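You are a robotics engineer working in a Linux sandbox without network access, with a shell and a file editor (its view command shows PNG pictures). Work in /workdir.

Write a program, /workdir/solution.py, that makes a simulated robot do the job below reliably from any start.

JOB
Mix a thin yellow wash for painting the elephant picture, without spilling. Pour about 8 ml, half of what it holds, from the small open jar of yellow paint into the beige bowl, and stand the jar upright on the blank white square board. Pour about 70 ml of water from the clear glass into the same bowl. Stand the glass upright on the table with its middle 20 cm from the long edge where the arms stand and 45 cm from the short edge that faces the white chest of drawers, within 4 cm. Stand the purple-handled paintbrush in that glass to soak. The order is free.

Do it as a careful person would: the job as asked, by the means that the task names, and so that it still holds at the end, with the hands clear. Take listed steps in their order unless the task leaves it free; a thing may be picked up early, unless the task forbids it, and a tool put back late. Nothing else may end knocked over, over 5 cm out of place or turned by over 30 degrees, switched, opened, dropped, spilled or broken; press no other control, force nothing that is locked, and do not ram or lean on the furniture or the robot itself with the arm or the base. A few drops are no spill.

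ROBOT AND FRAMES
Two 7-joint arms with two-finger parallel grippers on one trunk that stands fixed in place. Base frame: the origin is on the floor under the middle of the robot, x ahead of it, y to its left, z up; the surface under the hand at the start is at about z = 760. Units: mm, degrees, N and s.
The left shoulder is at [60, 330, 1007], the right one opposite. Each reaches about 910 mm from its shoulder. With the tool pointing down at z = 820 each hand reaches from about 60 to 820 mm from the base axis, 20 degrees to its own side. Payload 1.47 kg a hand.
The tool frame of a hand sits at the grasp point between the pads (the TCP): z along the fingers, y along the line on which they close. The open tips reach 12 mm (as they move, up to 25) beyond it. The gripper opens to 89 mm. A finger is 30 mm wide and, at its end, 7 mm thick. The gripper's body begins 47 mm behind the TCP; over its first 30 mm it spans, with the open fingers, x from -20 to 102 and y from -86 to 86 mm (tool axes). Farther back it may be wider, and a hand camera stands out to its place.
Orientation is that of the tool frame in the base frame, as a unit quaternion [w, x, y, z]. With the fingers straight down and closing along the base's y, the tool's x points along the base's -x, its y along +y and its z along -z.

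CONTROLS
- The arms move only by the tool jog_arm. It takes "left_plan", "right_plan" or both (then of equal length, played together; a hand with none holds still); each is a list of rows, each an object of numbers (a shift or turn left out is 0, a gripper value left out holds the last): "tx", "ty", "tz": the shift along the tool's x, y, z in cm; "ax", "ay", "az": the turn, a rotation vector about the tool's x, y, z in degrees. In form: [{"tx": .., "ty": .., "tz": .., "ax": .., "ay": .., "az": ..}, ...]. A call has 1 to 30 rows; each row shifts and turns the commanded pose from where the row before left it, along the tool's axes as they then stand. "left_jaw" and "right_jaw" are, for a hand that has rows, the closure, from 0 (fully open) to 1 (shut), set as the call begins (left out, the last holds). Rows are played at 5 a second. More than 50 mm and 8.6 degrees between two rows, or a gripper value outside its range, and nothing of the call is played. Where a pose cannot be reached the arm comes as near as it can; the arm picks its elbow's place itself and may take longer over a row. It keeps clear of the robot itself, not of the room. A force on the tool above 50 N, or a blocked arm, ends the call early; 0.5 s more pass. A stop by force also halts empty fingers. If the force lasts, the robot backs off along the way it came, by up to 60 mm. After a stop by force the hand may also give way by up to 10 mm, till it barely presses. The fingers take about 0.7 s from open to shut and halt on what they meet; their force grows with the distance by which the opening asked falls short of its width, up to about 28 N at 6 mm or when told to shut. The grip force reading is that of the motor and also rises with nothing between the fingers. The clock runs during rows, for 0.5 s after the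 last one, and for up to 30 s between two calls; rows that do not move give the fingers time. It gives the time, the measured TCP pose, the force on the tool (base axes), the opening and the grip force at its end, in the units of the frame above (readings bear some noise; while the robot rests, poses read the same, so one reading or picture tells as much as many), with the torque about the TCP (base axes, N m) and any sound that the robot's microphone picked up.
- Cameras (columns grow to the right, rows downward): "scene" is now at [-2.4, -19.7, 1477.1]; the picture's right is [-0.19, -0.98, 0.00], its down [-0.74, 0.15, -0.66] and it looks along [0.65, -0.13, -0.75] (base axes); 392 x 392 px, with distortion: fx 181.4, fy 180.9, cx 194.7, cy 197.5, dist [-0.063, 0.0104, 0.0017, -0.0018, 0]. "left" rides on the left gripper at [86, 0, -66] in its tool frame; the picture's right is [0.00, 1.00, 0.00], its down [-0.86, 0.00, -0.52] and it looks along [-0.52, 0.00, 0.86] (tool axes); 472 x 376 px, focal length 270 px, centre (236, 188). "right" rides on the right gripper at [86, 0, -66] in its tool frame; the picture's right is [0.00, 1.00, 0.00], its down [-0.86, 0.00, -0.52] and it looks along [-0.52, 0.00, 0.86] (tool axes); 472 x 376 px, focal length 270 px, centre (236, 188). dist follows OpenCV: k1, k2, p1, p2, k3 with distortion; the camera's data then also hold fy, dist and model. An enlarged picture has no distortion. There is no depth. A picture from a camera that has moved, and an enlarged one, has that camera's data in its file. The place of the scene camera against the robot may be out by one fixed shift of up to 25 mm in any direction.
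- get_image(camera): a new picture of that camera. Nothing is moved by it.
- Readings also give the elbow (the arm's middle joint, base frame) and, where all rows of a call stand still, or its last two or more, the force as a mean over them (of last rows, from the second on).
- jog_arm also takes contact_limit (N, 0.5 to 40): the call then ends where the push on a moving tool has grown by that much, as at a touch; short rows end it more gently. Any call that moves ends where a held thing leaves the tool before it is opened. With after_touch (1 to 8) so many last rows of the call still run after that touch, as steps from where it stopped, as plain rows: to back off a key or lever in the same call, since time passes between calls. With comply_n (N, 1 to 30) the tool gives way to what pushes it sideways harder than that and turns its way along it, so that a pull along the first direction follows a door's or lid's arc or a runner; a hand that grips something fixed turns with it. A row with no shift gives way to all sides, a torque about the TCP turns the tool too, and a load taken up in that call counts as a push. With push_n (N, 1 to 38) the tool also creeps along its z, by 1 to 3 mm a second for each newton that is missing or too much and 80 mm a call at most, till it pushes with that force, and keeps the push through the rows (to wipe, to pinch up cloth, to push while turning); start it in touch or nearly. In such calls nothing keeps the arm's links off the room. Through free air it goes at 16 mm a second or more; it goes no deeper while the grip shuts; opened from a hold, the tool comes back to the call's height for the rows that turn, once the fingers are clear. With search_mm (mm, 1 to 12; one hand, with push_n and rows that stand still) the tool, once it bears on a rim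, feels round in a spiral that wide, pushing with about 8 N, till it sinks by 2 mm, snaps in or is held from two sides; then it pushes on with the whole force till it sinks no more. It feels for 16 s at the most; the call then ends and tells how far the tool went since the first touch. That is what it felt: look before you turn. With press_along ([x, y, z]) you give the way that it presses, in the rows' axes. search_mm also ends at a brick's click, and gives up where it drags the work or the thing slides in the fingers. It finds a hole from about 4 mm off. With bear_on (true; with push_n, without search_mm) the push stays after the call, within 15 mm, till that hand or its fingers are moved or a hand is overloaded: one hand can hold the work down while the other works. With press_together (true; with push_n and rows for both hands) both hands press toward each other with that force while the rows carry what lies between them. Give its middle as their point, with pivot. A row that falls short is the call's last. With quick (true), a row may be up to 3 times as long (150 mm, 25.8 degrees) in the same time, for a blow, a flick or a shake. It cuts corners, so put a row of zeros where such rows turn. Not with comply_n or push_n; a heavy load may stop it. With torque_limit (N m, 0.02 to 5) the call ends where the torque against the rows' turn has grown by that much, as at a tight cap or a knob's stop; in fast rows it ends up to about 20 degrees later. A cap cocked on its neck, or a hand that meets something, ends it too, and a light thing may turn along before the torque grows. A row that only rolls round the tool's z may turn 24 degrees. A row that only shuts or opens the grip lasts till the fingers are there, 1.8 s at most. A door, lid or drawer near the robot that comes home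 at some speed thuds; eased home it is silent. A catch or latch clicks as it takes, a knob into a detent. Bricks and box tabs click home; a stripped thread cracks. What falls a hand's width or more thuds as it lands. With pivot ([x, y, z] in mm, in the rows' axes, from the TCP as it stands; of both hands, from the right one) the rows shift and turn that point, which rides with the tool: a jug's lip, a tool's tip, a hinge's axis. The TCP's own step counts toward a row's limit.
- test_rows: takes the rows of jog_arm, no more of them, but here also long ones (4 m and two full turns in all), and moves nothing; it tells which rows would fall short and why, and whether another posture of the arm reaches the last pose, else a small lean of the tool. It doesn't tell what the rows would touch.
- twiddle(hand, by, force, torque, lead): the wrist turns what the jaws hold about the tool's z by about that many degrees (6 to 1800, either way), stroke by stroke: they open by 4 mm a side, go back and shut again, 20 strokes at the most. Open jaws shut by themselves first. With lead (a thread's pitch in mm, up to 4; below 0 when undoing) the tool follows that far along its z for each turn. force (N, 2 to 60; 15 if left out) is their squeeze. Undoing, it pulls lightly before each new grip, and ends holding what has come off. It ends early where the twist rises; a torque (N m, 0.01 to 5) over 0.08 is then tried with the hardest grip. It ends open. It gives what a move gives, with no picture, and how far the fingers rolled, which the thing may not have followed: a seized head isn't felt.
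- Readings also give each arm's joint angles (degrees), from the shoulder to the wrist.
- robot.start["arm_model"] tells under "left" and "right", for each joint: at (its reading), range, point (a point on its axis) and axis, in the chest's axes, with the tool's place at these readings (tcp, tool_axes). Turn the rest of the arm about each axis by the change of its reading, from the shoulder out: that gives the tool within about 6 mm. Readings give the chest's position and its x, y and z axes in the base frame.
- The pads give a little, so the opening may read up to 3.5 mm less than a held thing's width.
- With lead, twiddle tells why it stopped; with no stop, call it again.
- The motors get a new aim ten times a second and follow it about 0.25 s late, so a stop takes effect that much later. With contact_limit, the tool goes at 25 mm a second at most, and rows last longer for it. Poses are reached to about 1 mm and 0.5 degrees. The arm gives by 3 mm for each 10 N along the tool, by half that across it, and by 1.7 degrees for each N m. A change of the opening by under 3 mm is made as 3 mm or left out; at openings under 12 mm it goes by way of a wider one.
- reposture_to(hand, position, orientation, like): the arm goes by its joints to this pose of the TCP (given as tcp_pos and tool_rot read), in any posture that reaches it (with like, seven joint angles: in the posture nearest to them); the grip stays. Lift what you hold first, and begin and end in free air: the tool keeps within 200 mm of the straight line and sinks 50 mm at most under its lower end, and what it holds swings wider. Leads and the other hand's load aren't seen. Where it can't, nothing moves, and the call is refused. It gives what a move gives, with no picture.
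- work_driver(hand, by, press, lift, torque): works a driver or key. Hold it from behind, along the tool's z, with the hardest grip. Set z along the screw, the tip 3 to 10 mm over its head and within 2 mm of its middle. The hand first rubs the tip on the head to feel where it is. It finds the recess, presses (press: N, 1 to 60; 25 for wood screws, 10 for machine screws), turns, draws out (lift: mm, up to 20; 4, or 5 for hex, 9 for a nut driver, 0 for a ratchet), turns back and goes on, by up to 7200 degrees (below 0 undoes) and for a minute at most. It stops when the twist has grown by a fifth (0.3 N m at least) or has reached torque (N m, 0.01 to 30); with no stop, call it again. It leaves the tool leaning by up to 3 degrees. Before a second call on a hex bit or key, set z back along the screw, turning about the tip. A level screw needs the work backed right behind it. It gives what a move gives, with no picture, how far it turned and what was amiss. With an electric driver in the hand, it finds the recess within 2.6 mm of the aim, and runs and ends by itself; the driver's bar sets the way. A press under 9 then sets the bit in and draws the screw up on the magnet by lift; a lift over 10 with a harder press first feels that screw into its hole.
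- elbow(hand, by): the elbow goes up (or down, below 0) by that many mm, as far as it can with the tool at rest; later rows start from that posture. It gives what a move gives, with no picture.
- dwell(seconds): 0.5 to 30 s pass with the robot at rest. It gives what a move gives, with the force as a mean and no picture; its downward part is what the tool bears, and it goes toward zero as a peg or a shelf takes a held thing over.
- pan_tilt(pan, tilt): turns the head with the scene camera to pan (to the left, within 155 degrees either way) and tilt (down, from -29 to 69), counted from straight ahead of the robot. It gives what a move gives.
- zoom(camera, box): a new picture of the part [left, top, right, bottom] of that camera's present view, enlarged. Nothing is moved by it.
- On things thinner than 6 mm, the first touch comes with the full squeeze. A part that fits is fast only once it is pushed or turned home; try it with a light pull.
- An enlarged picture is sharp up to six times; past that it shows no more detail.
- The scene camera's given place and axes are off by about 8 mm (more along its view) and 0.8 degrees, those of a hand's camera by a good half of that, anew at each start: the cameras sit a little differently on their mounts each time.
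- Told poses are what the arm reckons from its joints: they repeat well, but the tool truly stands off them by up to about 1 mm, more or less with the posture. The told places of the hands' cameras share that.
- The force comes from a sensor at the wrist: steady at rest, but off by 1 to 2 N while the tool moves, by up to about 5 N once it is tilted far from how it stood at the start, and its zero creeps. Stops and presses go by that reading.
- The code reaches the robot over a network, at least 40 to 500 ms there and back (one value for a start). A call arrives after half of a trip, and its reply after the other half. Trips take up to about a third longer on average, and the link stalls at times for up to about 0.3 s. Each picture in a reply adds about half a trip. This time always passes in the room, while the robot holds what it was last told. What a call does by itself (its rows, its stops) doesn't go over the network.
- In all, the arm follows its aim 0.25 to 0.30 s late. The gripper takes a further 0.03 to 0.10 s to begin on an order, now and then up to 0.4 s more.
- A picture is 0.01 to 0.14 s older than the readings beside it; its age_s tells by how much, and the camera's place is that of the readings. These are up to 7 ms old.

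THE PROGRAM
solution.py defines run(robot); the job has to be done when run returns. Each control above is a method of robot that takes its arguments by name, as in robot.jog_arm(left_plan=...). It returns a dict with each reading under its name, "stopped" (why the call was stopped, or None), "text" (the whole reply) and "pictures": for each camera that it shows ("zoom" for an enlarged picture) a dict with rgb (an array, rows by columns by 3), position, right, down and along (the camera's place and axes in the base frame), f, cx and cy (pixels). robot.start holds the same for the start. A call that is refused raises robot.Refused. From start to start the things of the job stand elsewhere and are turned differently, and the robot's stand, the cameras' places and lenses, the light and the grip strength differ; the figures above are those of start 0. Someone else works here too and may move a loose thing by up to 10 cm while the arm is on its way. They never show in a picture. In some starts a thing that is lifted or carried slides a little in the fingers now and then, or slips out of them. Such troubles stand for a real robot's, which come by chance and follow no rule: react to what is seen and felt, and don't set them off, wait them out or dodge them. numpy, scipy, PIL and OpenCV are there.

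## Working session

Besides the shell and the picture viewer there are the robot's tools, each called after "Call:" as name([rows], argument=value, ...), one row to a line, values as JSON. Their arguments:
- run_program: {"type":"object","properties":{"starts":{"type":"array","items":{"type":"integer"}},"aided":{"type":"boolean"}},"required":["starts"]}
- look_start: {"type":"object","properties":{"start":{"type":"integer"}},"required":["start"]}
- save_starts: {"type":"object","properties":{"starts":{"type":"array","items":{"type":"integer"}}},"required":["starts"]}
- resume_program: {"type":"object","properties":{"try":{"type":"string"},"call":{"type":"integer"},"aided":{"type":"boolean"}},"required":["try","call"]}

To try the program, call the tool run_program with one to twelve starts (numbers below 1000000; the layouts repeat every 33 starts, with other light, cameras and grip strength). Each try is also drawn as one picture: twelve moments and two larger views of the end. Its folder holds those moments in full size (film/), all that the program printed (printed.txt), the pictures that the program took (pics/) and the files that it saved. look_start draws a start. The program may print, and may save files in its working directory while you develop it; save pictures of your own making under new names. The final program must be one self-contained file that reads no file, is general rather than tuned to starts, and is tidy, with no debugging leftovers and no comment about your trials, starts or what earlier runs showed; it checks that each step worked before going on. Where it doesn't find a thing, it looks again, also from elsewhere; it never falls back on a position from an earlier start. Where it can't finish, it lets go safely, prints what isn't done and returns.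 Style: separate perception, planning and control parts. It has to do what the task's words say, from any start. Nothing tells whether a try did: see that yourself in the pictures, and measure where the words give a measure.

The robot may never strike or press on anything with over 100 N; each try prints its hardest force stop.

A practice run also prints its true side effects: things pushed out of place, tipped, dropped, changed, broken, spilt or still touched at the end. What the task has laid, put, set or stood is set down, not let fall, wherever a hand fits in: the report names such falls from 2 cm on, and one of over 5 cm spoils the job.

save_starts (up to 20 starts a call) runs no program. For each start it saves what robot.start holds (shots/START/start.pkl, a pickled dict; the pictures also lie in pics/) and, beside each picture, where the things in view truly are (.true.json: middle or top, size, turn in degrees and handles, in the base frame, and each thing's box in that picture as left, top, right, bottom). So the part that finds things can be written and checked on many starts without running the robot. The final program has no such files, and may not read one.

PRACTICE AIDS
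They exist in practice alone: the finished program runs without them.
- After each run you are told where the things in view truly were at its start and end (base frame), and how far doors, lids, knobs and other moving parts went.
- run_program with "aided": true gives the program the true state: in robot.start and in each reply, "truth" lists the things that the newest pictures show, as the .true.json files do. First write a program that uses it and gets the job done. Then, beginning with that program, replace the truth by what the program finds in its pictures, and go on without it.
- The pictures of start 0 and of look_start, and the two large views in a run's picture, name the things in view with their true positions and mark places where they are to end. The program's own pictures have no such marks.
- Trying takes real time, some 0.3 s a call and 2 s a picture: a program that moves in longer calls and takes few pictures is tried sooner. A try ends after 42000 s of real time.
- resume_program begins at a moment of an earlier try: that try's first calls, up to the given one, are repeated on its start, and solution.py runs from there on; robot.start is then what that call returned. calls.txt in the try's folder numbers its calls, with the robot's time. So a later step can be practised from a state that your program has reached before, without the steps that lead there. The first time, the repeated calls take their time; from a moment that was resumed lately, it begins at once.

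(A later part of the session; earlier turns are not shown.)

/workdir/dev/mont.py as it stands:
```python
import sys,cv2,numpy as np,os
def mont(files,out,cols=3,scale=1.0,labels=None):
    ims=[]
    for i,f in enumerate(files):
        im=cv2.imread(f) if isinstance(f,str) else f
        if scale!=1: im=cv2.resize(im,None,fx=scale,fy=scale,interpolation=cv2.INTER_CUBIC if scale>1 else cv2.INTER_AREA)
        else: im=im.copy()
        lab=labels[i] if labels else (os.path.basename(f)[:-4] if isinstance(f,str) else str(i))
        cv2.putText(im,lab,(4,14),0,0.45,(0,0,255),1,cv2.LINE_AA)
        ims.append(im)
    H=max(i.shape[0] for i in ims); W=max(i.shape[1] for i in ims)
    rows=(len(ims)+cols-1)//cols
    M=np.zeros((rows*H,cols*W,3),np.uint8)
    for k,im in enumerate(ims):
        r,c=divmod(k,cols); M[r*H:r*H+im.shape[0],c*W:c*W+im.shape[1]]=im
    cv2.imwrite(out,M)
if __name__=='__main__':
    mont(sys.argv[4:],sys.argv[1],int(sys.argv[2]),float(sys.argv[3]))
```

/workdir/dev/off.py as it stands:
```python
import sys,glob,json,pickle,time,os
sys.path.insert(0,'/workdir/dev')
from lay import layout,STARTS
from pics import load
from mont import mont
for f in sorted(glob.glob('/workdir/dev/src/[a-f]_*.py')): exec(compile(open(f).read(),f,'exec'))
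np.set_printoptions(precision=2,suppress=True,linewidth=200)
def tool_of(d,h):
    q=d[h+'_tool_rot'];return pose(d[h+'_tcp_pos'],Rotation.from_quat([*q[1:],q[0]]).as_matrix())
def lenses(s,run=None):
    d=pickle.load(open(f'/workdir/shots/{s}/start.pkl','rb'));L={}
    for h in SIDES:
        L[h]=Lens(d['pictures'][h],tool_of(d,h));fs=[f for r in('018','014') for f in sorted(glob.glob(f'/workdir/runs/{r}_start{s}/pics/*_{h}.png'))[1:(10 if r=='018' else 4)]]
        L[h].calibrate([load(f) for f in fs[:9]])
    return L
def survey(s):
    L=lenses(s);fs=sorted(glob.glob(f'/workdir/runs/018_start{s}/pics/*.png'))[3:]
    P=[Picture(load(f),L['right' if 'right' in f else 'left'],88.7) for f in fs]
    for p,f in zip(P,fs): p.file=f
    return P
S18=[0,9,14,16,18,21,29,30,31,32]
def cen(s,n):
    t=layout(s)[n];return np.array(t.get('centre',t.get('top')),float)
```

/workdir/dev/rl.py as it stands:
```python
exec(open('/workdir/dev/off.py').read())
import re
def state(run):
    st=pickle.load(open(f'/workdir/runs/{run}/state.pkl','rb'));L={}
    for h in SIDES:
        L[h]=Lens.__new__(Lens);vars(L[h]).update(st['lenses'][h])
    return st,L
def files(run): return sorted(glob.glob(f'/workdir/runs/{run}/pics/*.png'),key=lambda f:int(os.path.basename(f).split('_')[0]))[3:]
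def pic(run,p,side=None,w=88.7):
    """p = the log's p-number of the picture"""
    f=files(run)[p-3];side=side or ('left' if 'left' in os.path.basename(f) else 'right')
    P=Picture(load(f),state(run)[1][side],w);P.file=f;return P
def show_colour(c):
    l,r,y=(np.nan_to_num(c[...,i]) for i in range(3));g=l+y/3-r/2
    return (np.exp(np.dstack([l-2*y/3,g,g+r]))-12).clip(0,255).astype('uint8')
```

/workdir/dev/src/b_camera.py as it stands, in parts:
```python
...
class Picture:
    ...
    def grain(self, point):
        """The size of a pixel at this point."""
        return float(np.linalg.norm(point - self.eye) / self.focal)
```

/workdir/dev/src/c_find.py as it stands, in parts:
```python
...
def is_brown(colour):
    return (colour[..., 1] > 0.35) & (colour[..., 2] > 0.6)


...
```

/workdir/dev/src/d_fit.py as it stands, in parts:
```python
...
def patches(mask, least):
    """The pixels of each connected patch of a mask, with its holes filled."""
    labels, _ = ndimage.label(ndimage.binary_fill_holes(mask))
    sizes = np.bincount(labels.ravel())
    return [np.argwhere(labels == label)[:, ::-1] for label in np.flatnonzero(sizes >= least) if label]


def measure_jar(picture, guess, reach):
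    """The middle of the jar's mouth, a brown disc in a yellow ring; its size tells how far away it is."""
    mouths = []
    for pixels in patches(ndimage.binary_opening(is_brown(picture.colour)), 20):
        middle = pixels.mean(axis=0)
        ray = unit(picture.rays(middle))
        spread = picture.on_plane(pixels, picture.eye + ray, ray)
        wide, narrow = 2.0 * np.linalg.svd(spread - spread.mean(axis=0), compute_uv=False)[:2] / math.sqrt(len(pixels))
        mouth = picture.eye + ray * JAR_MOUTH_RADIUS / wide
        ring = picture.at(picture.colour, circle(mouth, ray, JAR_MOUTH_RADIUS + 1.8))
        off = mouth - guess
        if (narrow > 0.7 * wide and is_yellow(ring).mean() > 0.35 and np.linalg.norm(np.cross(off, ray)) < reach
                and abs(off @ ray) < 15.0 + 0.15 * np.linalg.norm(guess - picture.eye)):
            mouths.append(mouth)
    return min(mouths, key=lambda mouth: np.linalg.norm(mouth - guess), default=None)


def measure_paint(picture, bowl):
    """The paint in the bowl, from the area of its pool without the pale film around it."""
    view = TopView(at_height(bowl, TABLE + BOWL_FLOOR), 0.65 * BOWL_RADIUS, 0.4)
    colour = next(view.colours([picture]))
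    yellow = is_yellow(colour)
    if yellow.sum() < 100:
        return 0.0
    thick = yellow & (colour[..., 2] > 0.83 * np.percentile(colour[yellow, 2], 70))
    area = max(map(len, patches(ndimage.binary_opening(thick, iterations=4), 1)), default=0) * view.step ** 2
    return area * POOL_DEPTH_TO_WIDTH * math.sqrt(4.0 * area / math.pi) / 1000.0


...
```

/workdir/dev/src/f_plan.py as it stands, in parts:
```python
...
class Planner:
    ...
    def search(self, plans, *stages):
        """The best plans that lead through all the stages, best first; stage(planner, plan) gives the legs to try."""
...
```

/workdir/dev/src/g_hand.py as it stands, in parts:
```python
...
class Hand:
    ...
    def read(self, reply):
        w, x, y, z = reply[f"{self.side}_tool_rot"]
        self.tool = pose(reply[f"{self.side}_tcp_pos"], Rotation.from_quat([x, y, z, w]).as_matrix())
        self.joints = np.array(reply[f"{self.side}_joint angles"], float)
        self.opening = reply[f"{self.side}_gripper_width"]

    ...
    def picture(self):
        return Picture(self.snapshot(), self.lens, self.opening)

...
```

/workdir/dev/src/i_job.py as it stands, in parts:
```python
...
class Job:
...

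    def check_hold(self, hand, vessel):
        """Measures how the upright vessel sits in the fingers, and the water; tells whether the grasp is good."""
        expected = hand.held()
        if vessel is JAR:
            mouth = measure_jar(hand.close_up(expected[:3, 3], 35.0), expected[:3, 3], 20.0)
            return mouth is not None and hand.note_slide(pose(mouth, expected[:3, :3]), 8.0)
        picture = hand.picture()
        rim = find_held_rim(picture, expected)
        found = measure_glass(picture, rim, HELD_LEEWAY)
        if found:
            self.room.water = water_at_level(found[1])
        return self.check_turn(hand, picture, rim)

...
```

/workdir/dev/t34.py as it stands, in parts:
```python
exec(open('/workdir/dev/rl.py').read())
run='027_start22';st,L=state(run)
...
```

View /workdir/pics/m.png

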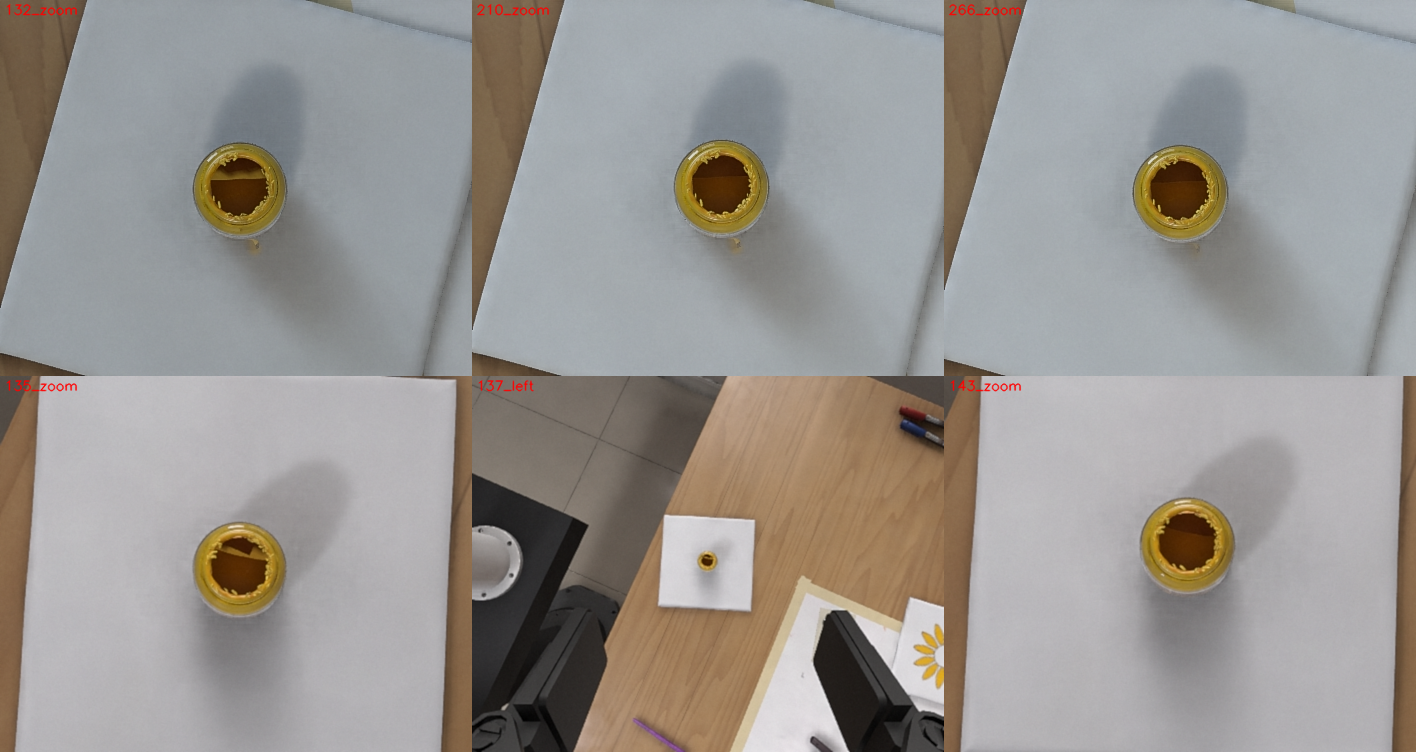

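```bash
cd /workdir; grep -h -A1 "measure_jar" runs/031_start1020/log.txt | cut -c1-200 | head -8; cat > dev/t41.py <<'EOF'
exec(open('/workdir/dev/rl.py').read())
import inspect
src=open('/workdir/dev/src/d_fit.py').read()
i=src.index('def measure_jar');j=src.index('def measure_paint')
new=src[i:j].replace('def measure_jar','def mj2').replace('''    for pixels in patches(ndimage.binary_opening(is_brown(picture.colour)), 20):''','''    brown = ndimage.binary_opening(is_brown(picture.colour))
    for pixels in patches(ndimage.binary_closing(brown, iterations=math.ceil(2.2 / picture.grain(guess))), 20):''')
exec(new)
n=0;D=[]
for f in sorted(glob.glob('/workdir/runs/0[23][1689]_start*/log.txt')):
    run=f.split('/')[-2]
    if run[:3] not in('026','028','029','031'): continue
    ls=open(f).read().split('\n')
    for k,l in enumerate(ls):
        m=re.search(r' p(\d+)\] measure_jar \(Picture, \[(.*?)\], ([\d.]+)\)',l)
        if not m: continue
        nxt=' '.join(ls[k+1:k+3]);side=re.search(r'\((left|right)',nxt)[1]
        g=np.array(m[2].split(),float);r=float(m[3]);w=re.search(r' w ([\d.]+)',nxt)
        P=pic(run,int(m[1]),side,float(w[1]) if w and 'check_hold' in nxt and 'measure (' not in ls[k+1] else 50. if r==20 else 88.7)
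        a,b=measure_jar(P,g,r),mj2(P,g,r);n+=1
        if (a is None)!=(b is None): print(run,m[1],g,r,a,b)
        elif a is not None:
            D.append(np.linalg.norm(a-b))
            if D[-1]>4: print('diff',run,m[1],g,r,a,b)
        else: print('both none',run,m[1],g,r)
print(n,np.percentile(D,[50,90,100]))
EOF
python3 dev/t41.py
```

```text
[ 107.7 c68 p32] measure_jar (Picture, [783.6  13.9 798. ], 45.00) -> [783.7  12.7 794.6] 
[ 107.7 c68 p32] measure (left, jar, [783.6  13.9 798. ], 45.00) -> [783.4  12.8 798. ]z[0.0, 0.0, 1.0]  | true [783.0, 14.0, 779.0] tilt 0
--
[ 130.2 c74 p33] measure_jar (Picture, [783.4  12.8 798. ], 20.00) -> [783.1  13.1 800.1] 
[ 130.2 c74 p33] measure (left, jar, [783.4  12.8 798. ], 20.00) -> [783.2  12.7 798. ]z[0.0, 0.0, 1.0]  | true [783.0, 14.0, 779.0] tilt 0
--
[ 147.7 c82 p34] measure_jar (Picture, [528.1 118.6 868.5], 20.00) -> [528.7 118.7 868.9] 
[ 147.7 c82 p34] note_slide ([528.7 118.7 868.9]z[0.0, 0.0, 1.0], 8.00) -> True 
diff 028_start19 34 [ 353.8 -195.4  869.2] 20.0 [ 354.51 -195.44  866.32] [ 354.42 -196.15  870.27]
diff 028_start19 40 [428. 188. 803.] 45.0 [429.22 186.96 798.91] [429.07 186.63 803.07]
diff 028_start20 32 [567.8 220.8 798. ] 45.0 [570.36 219.33 793.15] [570.01 219.49 797.54]
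diff 028_start22 33 [518.2  44.1 798. ] 20.0 [518.18  44.43 798.45] [518.5   43.33 805.94]
diff 028_start22 35 [510.   34.3 798. ] 20.0 [509.97  34.67 796.96] [510.23  33.63 805.36]
diff 028_start22 42 [345.5 283.  803. ] 45.0 [344.03 285.01 806.09] [344.01 284.61 810.29]
diff 028_start22 57 [344.  285.2 803. ] 45.0 [343.97 284.96 806.13] [344.   284.54 810.7 ]
diff 028_start23 33 [732.6  93.5 798. ] 20.0 [731.35  93.96 797.07] [730.75  93.79 804.18]
diff 028_start23 40 [338.  285.5 803. ] 45.0 [340.42 290.14 792.12] [340.39 289.8  796.56]
diff 028_start23 55 [340.4 289.3 803. ] 45.0 [340.21 289.9  793.5 ] [340.18 289.58 798.43]
diff 028_start24 32 [532.4  60.8 798. ] 45.0 [537.02  62.01 793.26] [536.66  62.22 798.11]
diff 028_start24 33 [536.6  62.2 798. ] 20.0 [536.52  62.95 798.98] [536.69  62.34 804.39]
diff 028_start37 33 [531.4 254.2 798. ] 20.0 [530.39 253.07 798.76] [530.25 254.05 804.3 ]
diff 028_start37 34 [324.6  85.2 868.5] 20.0 [325.47  85.36 869.67] [325.8   86.62 874.88]
diff 028_start50 33 [714.2 204.8 798. ] 20.0 [714.68 204.84 796.33] [714.7  204.36 801.82]
diff 028_start50 34 [ 334.6 -100.5  868.3] 20.0 [ 335.07 -100.68  866.84] [ 335.28 -101.11  871.82]
both none 029_start10 33 [686.9 392.3 798. ] 20.0
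both none 029_start10 34 [686.9 392.3 798. ] 45.0
diff 029_start10 39 [647.5 322.5 798. ] 20.0 [647.7  321.28 797.86] [647.38 321.97 803.79]
diff 029_start25 32 [625.6 320.9 798. ] 45.0 [625.82 318.4  788.13] [625.35 318.56 795.4 ]
both none 029_start25 33 [559.9 364.7 798. ] 20.0
both none 029_start25 34 [559.9 364.7 798. ] 45.0
diff 029_start25 39 [625.  318.5 798. ] 20.0 [623.45 318.49 797.3 ] [623.2  319.2  801.93]
both none 029_start26 33 [652.4 106.2 798. ] 20.0
both none 029_start26 34 [652.4 106.2 798. ] 45.0
diff 029_start26 39 [644.8 185.8 798. ] 20.0 [643.33 185.71 796.57] [643.08 186.07 801.22]
diff 029_start26 49 [392.1 291.8 803. ] 45.0 [395.01 297.88 801.7 ] [394.88 297.41 807.19]
diff 029_start26 66 [395.  297.8 803. ] 45.0 [394.66 298.25 799.64] [394.58 297.94 804.21]
diff 029_start26 110 [394.9 298.3 798. ] 45.0 [394.86 298.16 801.49] [394.78 297.7  807.86]
both none 029_start27 33 [639.6  -6.5 798. ] 20.0
both none 029_start27 34 [639.6  -6.5 798. ] 45.0
diff 029_start27 66 [392.4 347.1 803. ] 45.0 [392.53 347.83 795.73] [392.46 347.34 801.12]
diff 029_start27 102 [390.5 349.4 798. ] 45.0 [392.46 348.06 794.34] [392.35 347.6  799.39]
diff 029_start27 110 [392.4 347.8 798. ] 45.0 [392.39 347.97 795.42] [392.29 347.47 800.76]
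both none 029_start28 33 [676.4 373.7 798. ] 20.0
both none 029_start28 34 [676.4 373.7 798. ] 45.0
diff 029_start28 110 [444.3 245.3 798. ] 45.0 [444.41 245.13 802.76] [444.47 244.87 807.43]
both none 029_start8 33 [628.2 322.  798. ] 20.0
both none 029_start8 34 [628.2 322.  798. ] 45.0
diff 029_start8 40 [416.7 219.6 868.9] 20.0 [417.33 220.24 868.84] [417.39 221.42 873.19]
diff 029_start8 102 [413.2 307.1 798. ] 45.0 [414.33 310.64 797.85] [414.11 310.16 805.07]
diff 031_start1003 40 [388. 203. 803.] 45.0 [386.62 202.73 803.85] [386.63 203.04 808.41]
diff 031_start1003 53 [386.6 202.7 803. ] 45.0 [386.4  202.93 804.27] [386.39 203.26 808.6 ]
diff 031_start1019 40 [333. 323. 803.] 45.0 [333.78 324.22 798.18] [333.81 323.8  803.33]
031_start1020 40 [410.5 480.5 803. ] 45.0 None [411.18 479.88 802.45]
diff 031_start1020 44 [411.7 473.2 798. ] 45.0 [411.01 481.09 794.08] [411.09 480.65 798.57]
diff 031_start1020 57 [411.1 480.7 798. ] 45.0 [410.9  480.73 795.6 ] [411.   480.31 801.33]
diff 031_start1020 63 [411.  480.5 798. ] 45.0 [410.9  480.64 795.47] [411.01 480.23 800.39]
diff 031_start1021 40 [428. 403. 803.] 45.0 [428.88 404.56 800.46] [428.92 404.22 804.66]
diff 031_start1021 59 [428.7 404.2 803. ] 45.0 [428.79 404.3  801.38] [428.84 403.95 805.68]
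diff 031_start1022 32 [516.  53. 798.] 45.0 [517.22  51.32 788.01] [517.03  51.57 792.95]
diff 031_start1023 33 [664.8 384.9 798. ] 20.0 [664.91 385.48 797.66] [664.02 385.59 804.24]
031_start1023 40 [428. 263. 803.] 45.0 None [429.   263.39 810.46]
diff 031_start1023 72 [424.7 263.2 798. ] 45.0 [429.33 264.08 803.23] [429.18 263.7  807.47]
165 [3.09 5.36 8.46]
```

```bash
cd /workdir; cmp solution.py dev/sol_v2.py && grep -c "DEV ONLY" solution.py
```

```text
0
```

Call:
run_program(starts=[2014,2015,2016,2017,2018,2019,2020,2021,2022,2023], aided=false)

```text
start 2014: the program ran to its end; ended at 434 s after 194 calls; force stops 0; side effects: none; picture: runs/032_start2014/film.png
truly, at the start (base frame, mm): paint jar middle [715.0, 292.0, 779.0], turned -172.0 degrees; bead bowl middle [341.0, -81.0, 781.0], turned -98.0 degrees; blank board middle [319.0, 281.0, 762.0], turned -131.0 degrees; rinsing glass middle [792.0, -256.0, 803.0], turned 151.0 degrees; craft table top top [620.0, 50.0, 760.0], turned -90.0 degrees; flat paintbrush middle [568.0, -54.0, 767.0], turned 45.0 degrees; eraser middle [520.0, -250.0, 766.0], turned -65.0 degrees; tape roll middle [530.0, -137.0, 763.0], turned 96.0 degrees; marker cap middle [593.0, 185.0, 766.0], turned 75.0 degrees; elephant picture middle [631.0, 29.0, 762.0], turned -107.0 degrees; marker pen middle [644.0, 172.0, 766.0], turned 75.0 degrees; paint jar lid middle [672.0, 73.0, 770.0], turned -90.0 degrees
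truly, at the end (base frame, mm): paint jar middle [318.0, 284.0, 784.0], turned 136.0 degrees; bead bowl middle [341.0, -81.0, 781.0], turned -98.0 degrees; blank board middle [319.0, 281.0, 762.0], turned -131.0 degrees; rinsing glass middle [410.0, -248.0, 803.0], turned -174.0 degrees; craft table top top [620.0, 50.0, 760.0], turned -90.0 degrees; flat paintbrush middle [395.0, -272.0, 845.0], turned 60.0 degrees
truly, parts that move: glue pump slides from 0 (shut) to 13 (open) mm: -0 at the start, -0 to -0 on the way, -0 at the end; dryer switch slides from 0 (shut) to 16 (open) mm: -0 at the start, -0 to -0 on the way, -0 at the end; shavings drawer slides from 0 (shut) to 52 (open) mm: -0 at the start, -0 to -0 on the way, -0 at the end
Poured about 7.3 ml of paint and 71 ml of water.
All steps are seen to be done.

start 2015: the program ran to its end; ended at 470 s after 196 calls; force stops 0; side effects: none; picture: runs/032_start2015/film.png
truly, at the start (base frame, mm): paint jar middle [616.0, 298.0, 779.0], turned 140.0 degrees; bead bowl middle [403.0, 32.0, 781.0], turned 125.0 degrees; blank board middle [348.0, 243.0, 762.0], turned 119.0 degrees; rinsing glass middle [867.0, -278.0, 803.0], turned -4.0 degrees; craft table top top [620.0, 50.0, 760.0], turned -90.0 degrees; flat paintbrush middle [568.0, -54.0, 767.0], turned 45.0 degrees; eraser middle [520.0, -250.0, 766.0], turned -65.0 degrees; marker cap middle [593.0, 185.0, 766.0], turned 75.0 degrees; tape roll middle [530.0, -137.0, 763.0], turned 96.0 degrees; stick-on mirror middle [541.0, 325.0, 762.0], turned -90.0 degrees; marker pen middle [644.0, 172.0, 766.0], turned 75.0 degrees; mixing cup middle [650.0, -195.0, 776.0], turned -90.0 degrees; stick-on mirror middle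 [568.0, 331.0, 762.0], turned -90.0 degrees; dryer switch middle [676.0, -385.0, 810.0], slid to -0.0 (shut 0.0, open 16.0); backing card middle [550.0, 350.0, 760.0], turned -78.0 degrees; elephant picture middle [631.0, 29.0, 762.0], turned -107.0 degrees
truly, at the end (base frame, mm): paint jar middle [348.0, 245.0, 784.0], turned 75.0 degrees; bead bowl middle [403.0, 32.0, 781.0], turned 125.0 degrees; blank board middle [348.0, 243.0, 762.0], turned 119.0 degrees; rinsing glass middle [411.0, -249.0, 803.0], turned 59.0 degrees; craft table top top [620.0, 50.0, 760.0], turned -90.0 degrees; flat paintbrush middle [396.0, -273.0, 845.0], turned 60.0 degrees
truly, parts that move: dryer switch slides from 0 (shut) to 16 (open) mm: -0 at the start, -0 to -0 on the way, -0 at the end; painting turntable turns from 0 (shut) to 360 (open) degrees: 0 at the start, 0 to 0 on the way, 0 at the end; glue pump slides from 0 (shut) to 13 (open) mm: -0 at the start, -0 to -0 on the way, -0 at the end; shavings drawer slides from 0 (shut) to 52 (open) mm: -0 at the start, -0 to -0 on the way, -0 at the end
Poured about 7.9 ml of paint and 73 ml of water.
All steps are seen to be done.

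start 2016: the program ran to its end; ended at 449 s after 207 calls; force stops 0; side effects: none; picture: runs/032_start2016/film.png
truly, at the start (base frame, mm): paint jar middle [666.0, 270.0, 779.0], turned -103.0 degrees; bead bowl middle [362.0, -99.0, 781.0], turned 73.0 degrees; blank board middle [313.0, 402.0, 762.0], turned -91.0 degrees; rinsing glass middle [804.0, -263.0, 803.0], turned -104.0 degrees; craft table top top [620.0, 50.0, 760.0], turned -90.0 degrees; flat paintbrush middle [362.0, 7.0, 763.0], turned -8.0 degrees; tape roll middle [530.0, -137.0, 763.0], turned 96.0 degrees; eraser middle [520.0, -250.0, 766.0], turned -65.0 degrees
truly, at the end (base frame, mm): paint jar middle [315.0, 399.0, 784.0], turned -51.0 degrees; bead bowl middle [362.0, -99.0, 781.0], turned 73.0 degrees; blank board middle [313.0, 402.0, 762.0], turned -91.0 degrees; rinsing glass middle [411.0, -245.0, 803.0], turned -62.0 degrees; craft table top top [620.0, 50.0, 760.0], turned -90.0 degrees; flat paintbrush middle [389.0, -264.0, 845.0], turned 40.0 degrees
truly, parts that move: glue pump slides from 0 (shut) to 13 (open) mm: -0 at the start, -0 to -0 on the way, -0 at the end; dryer switch slides from 0 (shut) to 16 (open) mm: 0 at the start, 0 to 0 on the way, 0 at the end; shavings drawer slides from 0 (shut) to 52 (open) mm: -0 at the start, -0 to -0 on the way, -0 at the end
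Poured about 7.9 ml of paint and 70 ml of water.
All steps are seen to be done.

start 2017: the program ran to its end; ended at 468 s after 191 calls; force stops 0; side effects: none; picture: runs/032_start2017/film.png
truly, at the start (base frame, mm): paint jar middle [530.0, 253.0, 779.0], turned 161.0 degrees; bead bowl middle [310.0, -40.0, 781.0], turned 97.0 degrees; blank board middle [318.0, 144.0, 762.0], turned 77.0 degrees; rinsing glass middle [873.0, -288.0, 803.0], turned 151.0 degrees; craft table top top [620.0, 50.0, 760.0], turned -90.0 degrees; flat paintbrush middle [568.0, -54.0, 767.0], turned 45.0 degrees; eraser middle [520.0, -250.0, 766.0], turned -65.0 degrees; tape roll middle [530.0, -137.0, 763.0], turned 96.0 degrees; mixing cup middle [650.0, -195.0, 776.0], turned -90.0 degrees; dryer switch middle [676.0, -385.0, 810.0], slid to 0.0 (shut 0.0, open 16.0); pencil middle [634.0, -142.0, 763.0], turned -14.0 degrees; colouring pencil middle [571.0, -473.0, 763.0], turned -2.0 degrees; craft dryer middle [669.0, -383.0, 783.0], turned 160.0 degrees; colouring pencil middle [577.0, -504.0, 763.0], turned 1.0 degrees; marker cap middle [593.0, 185.0, 766.0], turned 75.0 degrees
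truly, at the end (base frame, mm): paint jar middle [317.0, 146.0, 784.0], turned 114.0 degrees; bead bowl middle [310.0, -40.0, 781.0], turned 97.0 degrees; blank board middle [318.0, 144.0, 762.0], turned 77.0 degrees; rinsing glass middle [410.0, -252.0, 803.0], turned -142.0 degrees; craft table top top [620.0, 50.0, 760.0], turned -90.0 degrees; flat paintbrush middle [397.0, -278.0, 845.0], turned 60.0 degrees
truly, parts that move: dryer switch slides from 0 (shut) to 16 (open) mm: 0 at the start, 0 to 0 on the way, 0 at the end; glue pump slides from 0 (shut) to 13 (open) mm: -0 at the start, -0 to -0 on the way, -0 at the end; shavings drawer slides from 0 (shut) to 52 (open) mm: -0 at the start, -0 to -0 on the way, -0 at the end
Poured about 8.4 ml of paint and 74 ml of water.
All steps are seen to be done.

start 2018: the program ran to its end; ended at 460 s after 196 calls; force stops 0; side effects: none; picture: runs/032_start2018/film.png
truly, at the start (base frame, mm): paint jar middle [668.0, 388.0, 779.0], turned 144.0 degrees; bead bowl middle [369.0, 64.0, 781.0], turned -44.0 degrees; blank board middle [394.0, 440.0, 762.0], turned -67.0 degrees; rinsing glass middle [867.0, -183.0, 803.0], turned -144.0 degrees; craft table top top [620.0, 150.0, 760.0], turned -90.0 degrees; flat paintbrush middle [568.0, 47.0, 767.0], turned 45.0 degrees; eraser middle [520.0, -150.0, 766.0], turned -65.0 degrees; tape roll middle [530.0, -37.0, 763.0], turned 96.0 degrees; pencil middle [634.0, -42.0, 763.0], turned -14.0 degrees; mixing cup middle [650.0, -95.0, 776.0], turned -90.0 degrees; stick-on mirror middle [532.0, 469.0, 762.0], turned -90.0 degrees; stick-on mirror middle [559.0, 474.0, 762.0], turned -90.0 degrees
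truly, at the end (base frame, mm): paint jar middle [394.0, 442.0, 784.0], turned 135.0 degrees; bead bowl middle [369.0, 64.0, 781.0], turned -44.0 degrees; blank board middle [394.0, 440.0, 762.0], turned -67.0 degrees; rinsing glass middle [410.0, -150.0, 803.0], turned -85.0 degrees; craft table top top [620.0, 150.0, 760.0], turned -90.0 degrees; flat paintbrush middle [388.0, -168.0, 845.0], turned 39.0 degrees
truly, parts that move: dryer switch slides from 0 (shut) to 16 (open) mm: -0 at the start, -0 to -0 on the way, -0 at the end; glue pump slides from 0 (shut) to 13 (open) mm: -0 at the start, -0 to -0 on the way, -0 at the end; shavings drawer slides from 0 (shut) to 52 (open) mm: -0 at the start, -0 to -0 on the way, -0 at the end
Poured about 7.4 ml of paint and 75 ml of water.
All steps are seen to be done.

start 2019: the program ran to its end; ended at 417 s after 193 calls; force stops 0; side effects: none; picture: runs/032_start2019/film.png
truly, at the start (base frame, mm): paint jar middle [619.0, 236.0, 779.0], turned -35.0 degrees; bead bowl middle [350.0, -1.0, 781.0], turned 131.0 degrees; blank board middle [412.0, 316.0, 762.0], turned -159.0 degrees; rinsing glass middle [775.0, -220.0, 803.0], turned -99.0 degrees; craft table top top [620.0, 50.0, 760.0], turned -90.0 degrees; flat paintbrush middle [568.0, -54.0, 767.0], turned 45.0 degrees; marker cap middle [542.0, 734.0, 766.0], turned 85.0 degrees; marker cap middle [532.0, 760.0, 766.0], turned 92.0 degrees; blue marker pen middle [595.0, 730.0, 766.0], turned 85.0 degrees; red marker pen middle [585.0, 762.0, 766.0], turned 92.0 degrees; eraser middle [520.0, -250.0, 766.0], turned -65.0 degrees; tape roll middle [530.0, -137.0, 763.0], turned 96.0 degrees; pencil middle [634.0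, -142.0, 763.0], turned -14.0 degrees; mixing cup middle [650.0, -195.0, 776.0], turned -90.0 degrees; stick-on mirror middle [532.0, 369.0, 762.0], turned -90.0 degrees; stick-on mirror middle [559.0, 374.0, 762.0], turned -90.0 degrees
truly, at the end (base frame, mm): paint jar middle [410.0, 315.0, 784.0], turned -53.0 degrees; bead bowl middle [350.0, -1.0, 781.0], turned 131.0 degrees; blank board middle [412.0, 316.0, 762.0], turned -159.0 degrees; rinsing glass middle [411.0, -246.0, 803.0], turned -60.0 degrees; craft table top top [620.0, 50.0, 760.0], turned -90.0 degrees; flat paintbrush middle [399.0, -272.0, 845.0], turned 60.0 degrees
truly, parts that move: glue pump slides from 0 (shut) to 13 (open) mm: -0 at the start, -0 to -0 on the way, -0 at the end; dryer switch slides from 0 (shut) to 16 (open) mm: -0 at the start, -0 to -0 on the way, -0 at the end; shavings drawer slides from 0 (shut) to 52 (open) mm: -0 at the start, -0 to -0 on the way, -0 at the end
Poured about 8.1 ml of paint and 74 ml of water.
All steps are seen to be done.

start 2020: the program ran to its end; ended at 460 s after 195 calls; force stops 0; side effects: none; picture: runs/032_start2020/film.png
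truly, at the start (base frame, mm): paint jar middle [596.0, 334.0, 779.0], turned 38.0 degrees; bead bowl middle [316.0, 73.0, 781.0], turned -167.0 degrees; blank board middle [329.0, 332.0, 762.0], turned -128.0 degrees; rinsing glass middle [865.0, -192.0, 803.0], turned 81.0 degrees; craft table top top [620.0, 150.0, 760.0], turned -90.0 degrees; flat paintbrush middle [568.0, 46.0, 767.0], turned 45.0 degrees; eraser middle [520.0, -150.0, 766.0], turned -65.0 degrees; tape roll middle [530.0, -37.0, 763.0], turned 96.0 degrees; pencil middle [634.0, -42.0, 763.0], turned -14.0 degrees; mixing cup middle [650.0, -95.0, 776.0], turned -90.0 degrees; dryer switch middle [676.0, -285.0, 810.0], slid to 0.0 (shut 0.0, open 16.0)
truly, at the end (base frame, mm): paint jar middle [333.0, 337.0, 784.0], turned -15.0 degrees; bead bowl middle [316.0, 73.0, 781.0], turned -167.0 degrees; blank board middle [329.0, 332.0, 762.0], turned -128.0 degrees; rinsing glass middle [406.0, -150.0, 803.0], turned 147.0 degrees; craft table top top [620.0, 150.0, 760.0], turned -90.0 degrees; flat paintbrush middle [383.0, -168.0, 845.0], turned 38.0 degrees
truly, parts that move: dryer switch slides from 0 (shut) to 16 (open) mm: 0 at the start, 0 to 0 on the way, 0 at the end; glue pump slides from 0 (shut) to 13 (open) mm: -0 at the start, -0 to -0 on the way, -0 at the end; shavings drawer slides from 0 (shut) to 52 (open) mm: -0 at the start, -0 to -0 on the way, -0 at the end
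Poured about 8.2 ml of paint and 72 ml of water.
All steps are seen to be done.

start 2021: the program ran to its end; ended at 435 s after 202 calls; force stops 0; side effects: none; picture: runs/032_start2021/film.png
truly, at the start (base frame, mm): paint jar middle [705.0, 312.0, 779.0], turned -112.0 degrees; bead bowl middle [368.0, 11.0, 781.0], turned -105.0 degrees; blank board middle [413.0, 306.0, 762.0], turned 107.0 degrees; rinsing glass middle [845.0, -147.0, 803.0], turned 94.0 degrees; craft table top top [670.0, 100.0, 760.0], turned -90.0 degrees; flat paintbrush middle [618.0, -4.0, 767.0], turned 45.0 degrees; marker cap middle [592.0, 784.0, 766.0], turned 85.0 degrees; marker cap middle [582.0, 810.0, 766.0], turned 92.0 degrees; stick-on mirror middle [582.0, 418.0, 762.0], turned -90.0 degrees; eraser middle [570.0, -200.0, 766.0], turned -65.0 degrees; tape roll middle [580.0, -87.0, 763.0], turned 96.0 degrees; stick-on mirror middle [609.0, 424.0, 762.0], turned -90.0 degrees; backing card middle [600.0, 400.0, 760.0], turned -78.0 degrees
truly, at the end (base frame, mm): paint jar middle [413.0, 307.0, 784.0], turned -157.0 degrees; bead bowl middle [368.0, 11.0, 781.0], turned -105.0 degrees; blank board middle [413.0, 306.0, 762.0], turned 107.0 degrees; rinsing glass middle [460.0, -202.0, 803.0], turned 139.0 degrees; craft table top top [670.0, 100.0, 760.0], turned -90.0 degrees; flat paintbrush middle [445.0, -226.0, 845.0], turned 59.0 degrees
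truly, parts that move: glue pump slides from 0 (shut) to 13 (open) mm: -0 at the start, -0 to -0 on the way, -0 at the end; dryer switch slides from 0 (shut) to 16 (open) mm: -0 at the start, -0 to -0 on the way, -0 at the end; shavings drawer slides from 0 (shut) to 52 (open) mm: -0 at the start, -0 to -0 on the way, -0 at the end
Poured about 8.1 ml of paint and 73 ml of water.
All steps are seen to be done.

start 2022: the program ran to its end; ended at 493 s after 225 calls; force stops 0; side effects: none; picture: runs/032_start2022/film.png
truly, at the start (base frame, mm): paint jar middle [854.0, 72.0, 779.0], turned 97.0 degrees; bead bowl middle [335.0, -68.0, 781.0], turned 97.0 degrees; blank board middle [411.0, 164.0, 762.0], turned 156.0 degrees; rinsing glass middle [764.0, -238.0, 803.0], turned -121.0 degrees; craft table top top [620.0, 50.0, 760.0], turned -90.0 degrees; flat paintbrush middle [568.0, -54.0, 767.0], turned 45.0 degrees; eraser middle [520.0, -250.0, 766.0], turned -65.0 degrees; tape roll middle [530.0, -137.0, 763.0], turned 96.0 degrees; marker cap middle [542.0, 734.0, 766.0], turned 85.0 degrees; mixing cup middle [650.0, -195.0, 776.0], turned -90.0 degrees; pencil middle [634.0, -142.0, 763.0], turned -14.0 degrees; stick-on mirror middle [532.0, 369.0, 762.0], turned -90.0 degrees; marker cap middle [532.0, 760.0, 766.0], turned 92.0 degrees; stick-on mirror middle [559.0, 374.0, 762.0], turned -90.0 degrees; backing card middle [550.0, 350.0, 760.0], turned -78.0 degrees; blue marker pen middle [595.0, 730.0, 766.0], turned 85.0 degrees
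truly, at the end (base frame, mm): paint jar middle [414.0, 170.0, 784.0], turned 5.0 degrees; bead bowl middle [335.0, -68.0, 781.0], turned 97.0 degrees; blank board middle [411.0, 164.0, 762.0], turned 156.0 degrees; rinsing glass middle [410.0, -251.0, 803.0], turned -85.0 degrees; craft table top top [620.0, 50.0, 760.0], turned -90.0 degrees; flat paintbrush middle [398.0, -277.0, 845.0], turned 61.0 degrees; crumpled paper middle [529.0, -640.0, 783.0], turned -90.0 degrees
truly, parts that move: glue pump slides from 0 (shut) to 13 (open) mm: -0 at the start, -0 to -0 on the way, -0 at the end; dryer switch slides from 0 (shut) to 16 (open) mm: -0 at the start, -0 to -0 on the way, -0 at the end; shavings drawer slides from 0 (shut) to 52 (open) mm: -0 at the start, -0 to -0 on the way, -0 at the end
Poured about 8.6 ml of paint and 72 ml of water.
All steps are seen to be done.

start 2023: the program ran to its end; ended at 451 s after 197 calls; force stops 0; side effects: none; picture: runs/032_start2023/film.png
truly, at the start (base frame, mm): paint jar middle [647.0, 324.0, 779.0], turned 15.0 degrees; bead bowl middle [357.0, 3.0, 781.0], turned -133.0 degrees; blank board middle [461.0, 358.0, 762.0], turned -82.0 degrees; rinsing glass middle [843.0, -219.0, 803.0], turned -173.0 degrees; craft table top top [670.0, 100.0, 760.0], turned -90.0 degrees; flat paintbrush middle [618.0, -4.0, 767.0], turned 45.0 degrees; eraser middle [570.0, -200.0, 766.0], turned -65.0 degrees; tape roll middle [580.0, -87.0, 763.0], turned 96.0 degrees; pencil middle [684.0, -92.0, 763.0], turned -14.0 degrees; mixing cup middle [700.0, -145.0, 776.0], turned -90.0 degrees
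truly, at the end (base frame, mm): paint jar middle [460.0, 360.0, 784.0], turned -11.0 degrees; bead bowl middle [357.0, 3.0, 781.0], turned -133.0 degrees; blank board middle [461.0, 358.0, 762.0], turned -82.0 degrees; rinsing glass middle [462.0, -200.0, 803.0], turned -113.0 degrees; craft table top top [670.0, 100.0, 760.0], turned -90.0 degrees; flat paintbrush middle [449.0, -225.0, 845.0], turned 61.0 degrees
truly, parts that move: glue pump slides from 0 (shut) to 13 (open) mm: -0 at the start, -0 to -0 on the way, -0 at the end; shavings drawer slides from 0 (shut) to 52 (open) mm: -0 at the start, -0 to -0 on the way, -0 at the end; dryer switch slides from 0 (shut) to 16 (open) mm: -0 at the start, -0 to -0 on the way, -0 at the end
Poured about 8.4 ml of paint and 73 ml of water.
All steps are seen to be done.
```

```bash
cd /workdir; cat > dev/fin.py <<'EOF'
"""per start of a log-free run: pool before the water, bowl after the pour, brush in the glass"""
import sys,glob,os
sys.path.insert(0,'/workdir/dev')
from mont import mont
import numpy as np,cv2
fs=[];lab=[]
for d in sorted(glob.glob(f'/workdir/runs/{sys.argv[1]}_start*')):
    calls=[l.split() for l in open(d+'/calls.txt')]
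    pics=sorted(glob.glob(d+'/pics/*.png'),key=lambda f:int(os.path.basename(f).split('_')[0]))[3:]
    pc=[i for i,c in enumerate(calls) if c[3] in('get_image','zoom')]
    assert len(pc)==len(pics),(d,len(pc),len(pics))
    k=max(j for j,i in enumerate(pc) if calls[i-1][3]=='dwell')
    last=[f for f in pics if 'zoom' in f][-1]
    fs+= [pics[k-1],pics[k],last];lab+=[d[-4:]+' before',d[-4:]+' after',d[-4:]+' end']
mont(fs,'/workdir/pics/m.png',6,0.66,lab)
EOF
python3 dev/fin.py 032
```

```text
(no output)
```

View /workdir/pics/m.png

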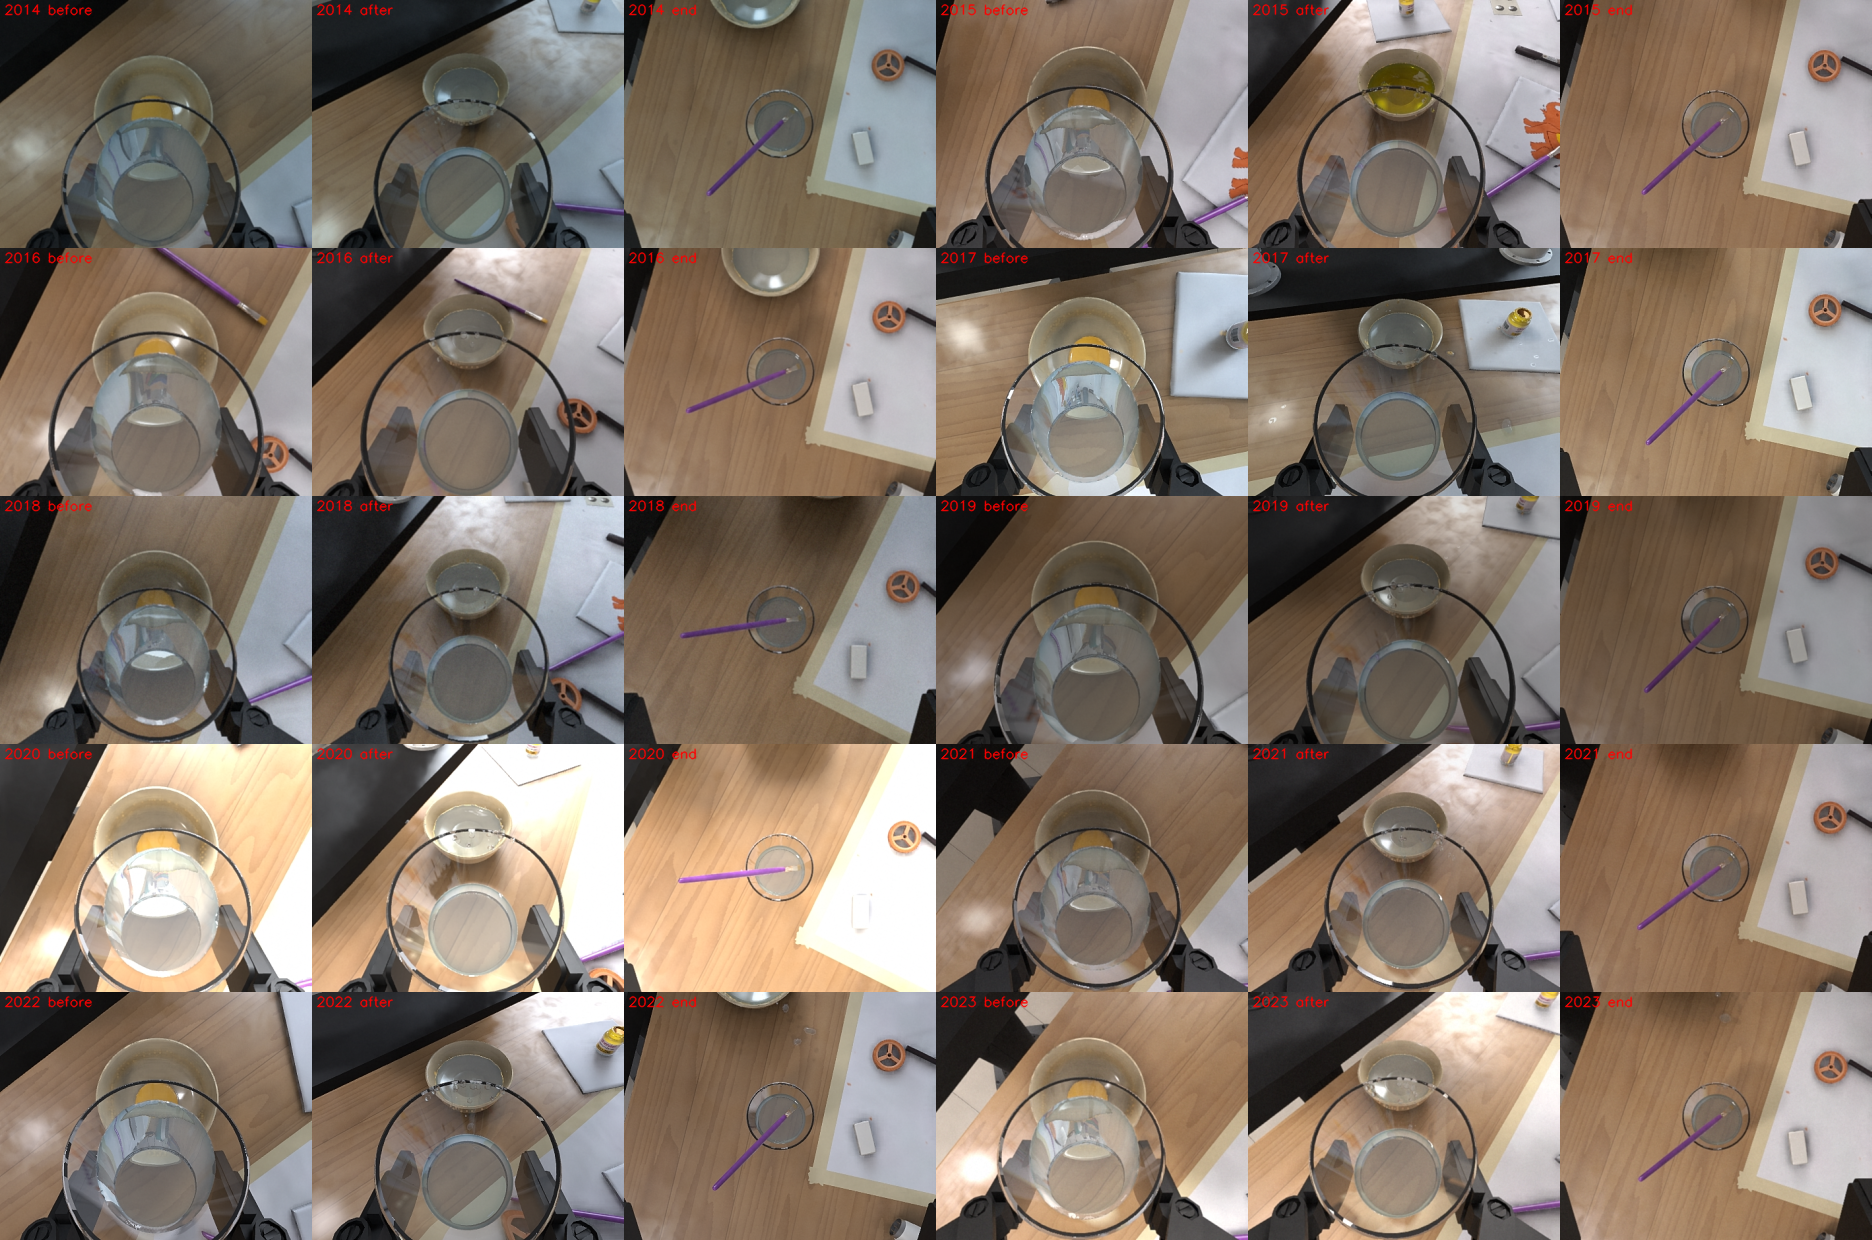

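```bash
cd /workdir; cat > dev/fin2.py <<'EOF'
import sys,glob,os
sys.path.insert(0,'/workdir/dev')
from mont import mont
import numpy as np,cv2
fs=[];lab=[]
for d in sorted(glob.glob('/workdir/runs/0[23]*_start*')):
    if int(d.split('/')[-1][:3])<24: continue
    calls=[l.split() for l in open(d+'/calls.txt')]
    pics=sorted(glob.glob(d+'/pics/*.png'),key=lambda f:int(os.path.basename(f).split('_')[0]))[3:]
    pc=[i for i,c in enumerate(calls) if c[3] in('get_image','zoom')]
    ks=[j for j,i in enumerate(pc) if calls[i-1][3]=='dwell']
    if len(pc)!=len(pics) or not ks: continue
    im=cv2.imread(pics[max(ks)])[0:200,136:336]
    t=open(d+'/printed.txt').read()
    import re
    m=re.search(r'paint ([\d.]+) water (\d+)',t) or re.search(r'about ([\d.]+) ml of paint and (\d+)',t)
    fs.append(im);lab.append(d.split('/')[-1].replace('_start',':')+(f' {m[1]}/{m[2]}' if m else ''))
mont(fs,'/workdir/pics/m.png',12,0.8,lab);print(len(fs))
EOF
python3 dev/fin2.py; ls runs/032_start2015/pics | grep png | tail -24 | tr '\n' ' '; ls runs/032_start2015/film
```

```text
65
108_left.png 113_left.png 118_left.png 124_left.png 135_zoom.png 138_left.png 142_zoom.png 148_zoom.png 160_right.png 161_right.png 163_right.png 169_right.png 172_right.png 183_zoom.png 186_left.png 189_zoom.png 191_zoom.png 199_zoom.png 213_zoom.png 225_zoom.png 227_left.png 230_zoom.png 231_zoom.png 232_zoom.png 00_0s.png
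01_19s.png
02_45s.png
03_64s.png
04_90s.png
05_126s.png
06_178s.png
07_211s.png
08_270s.png
09_323s.png
10_402s.png
11_470s.png
```

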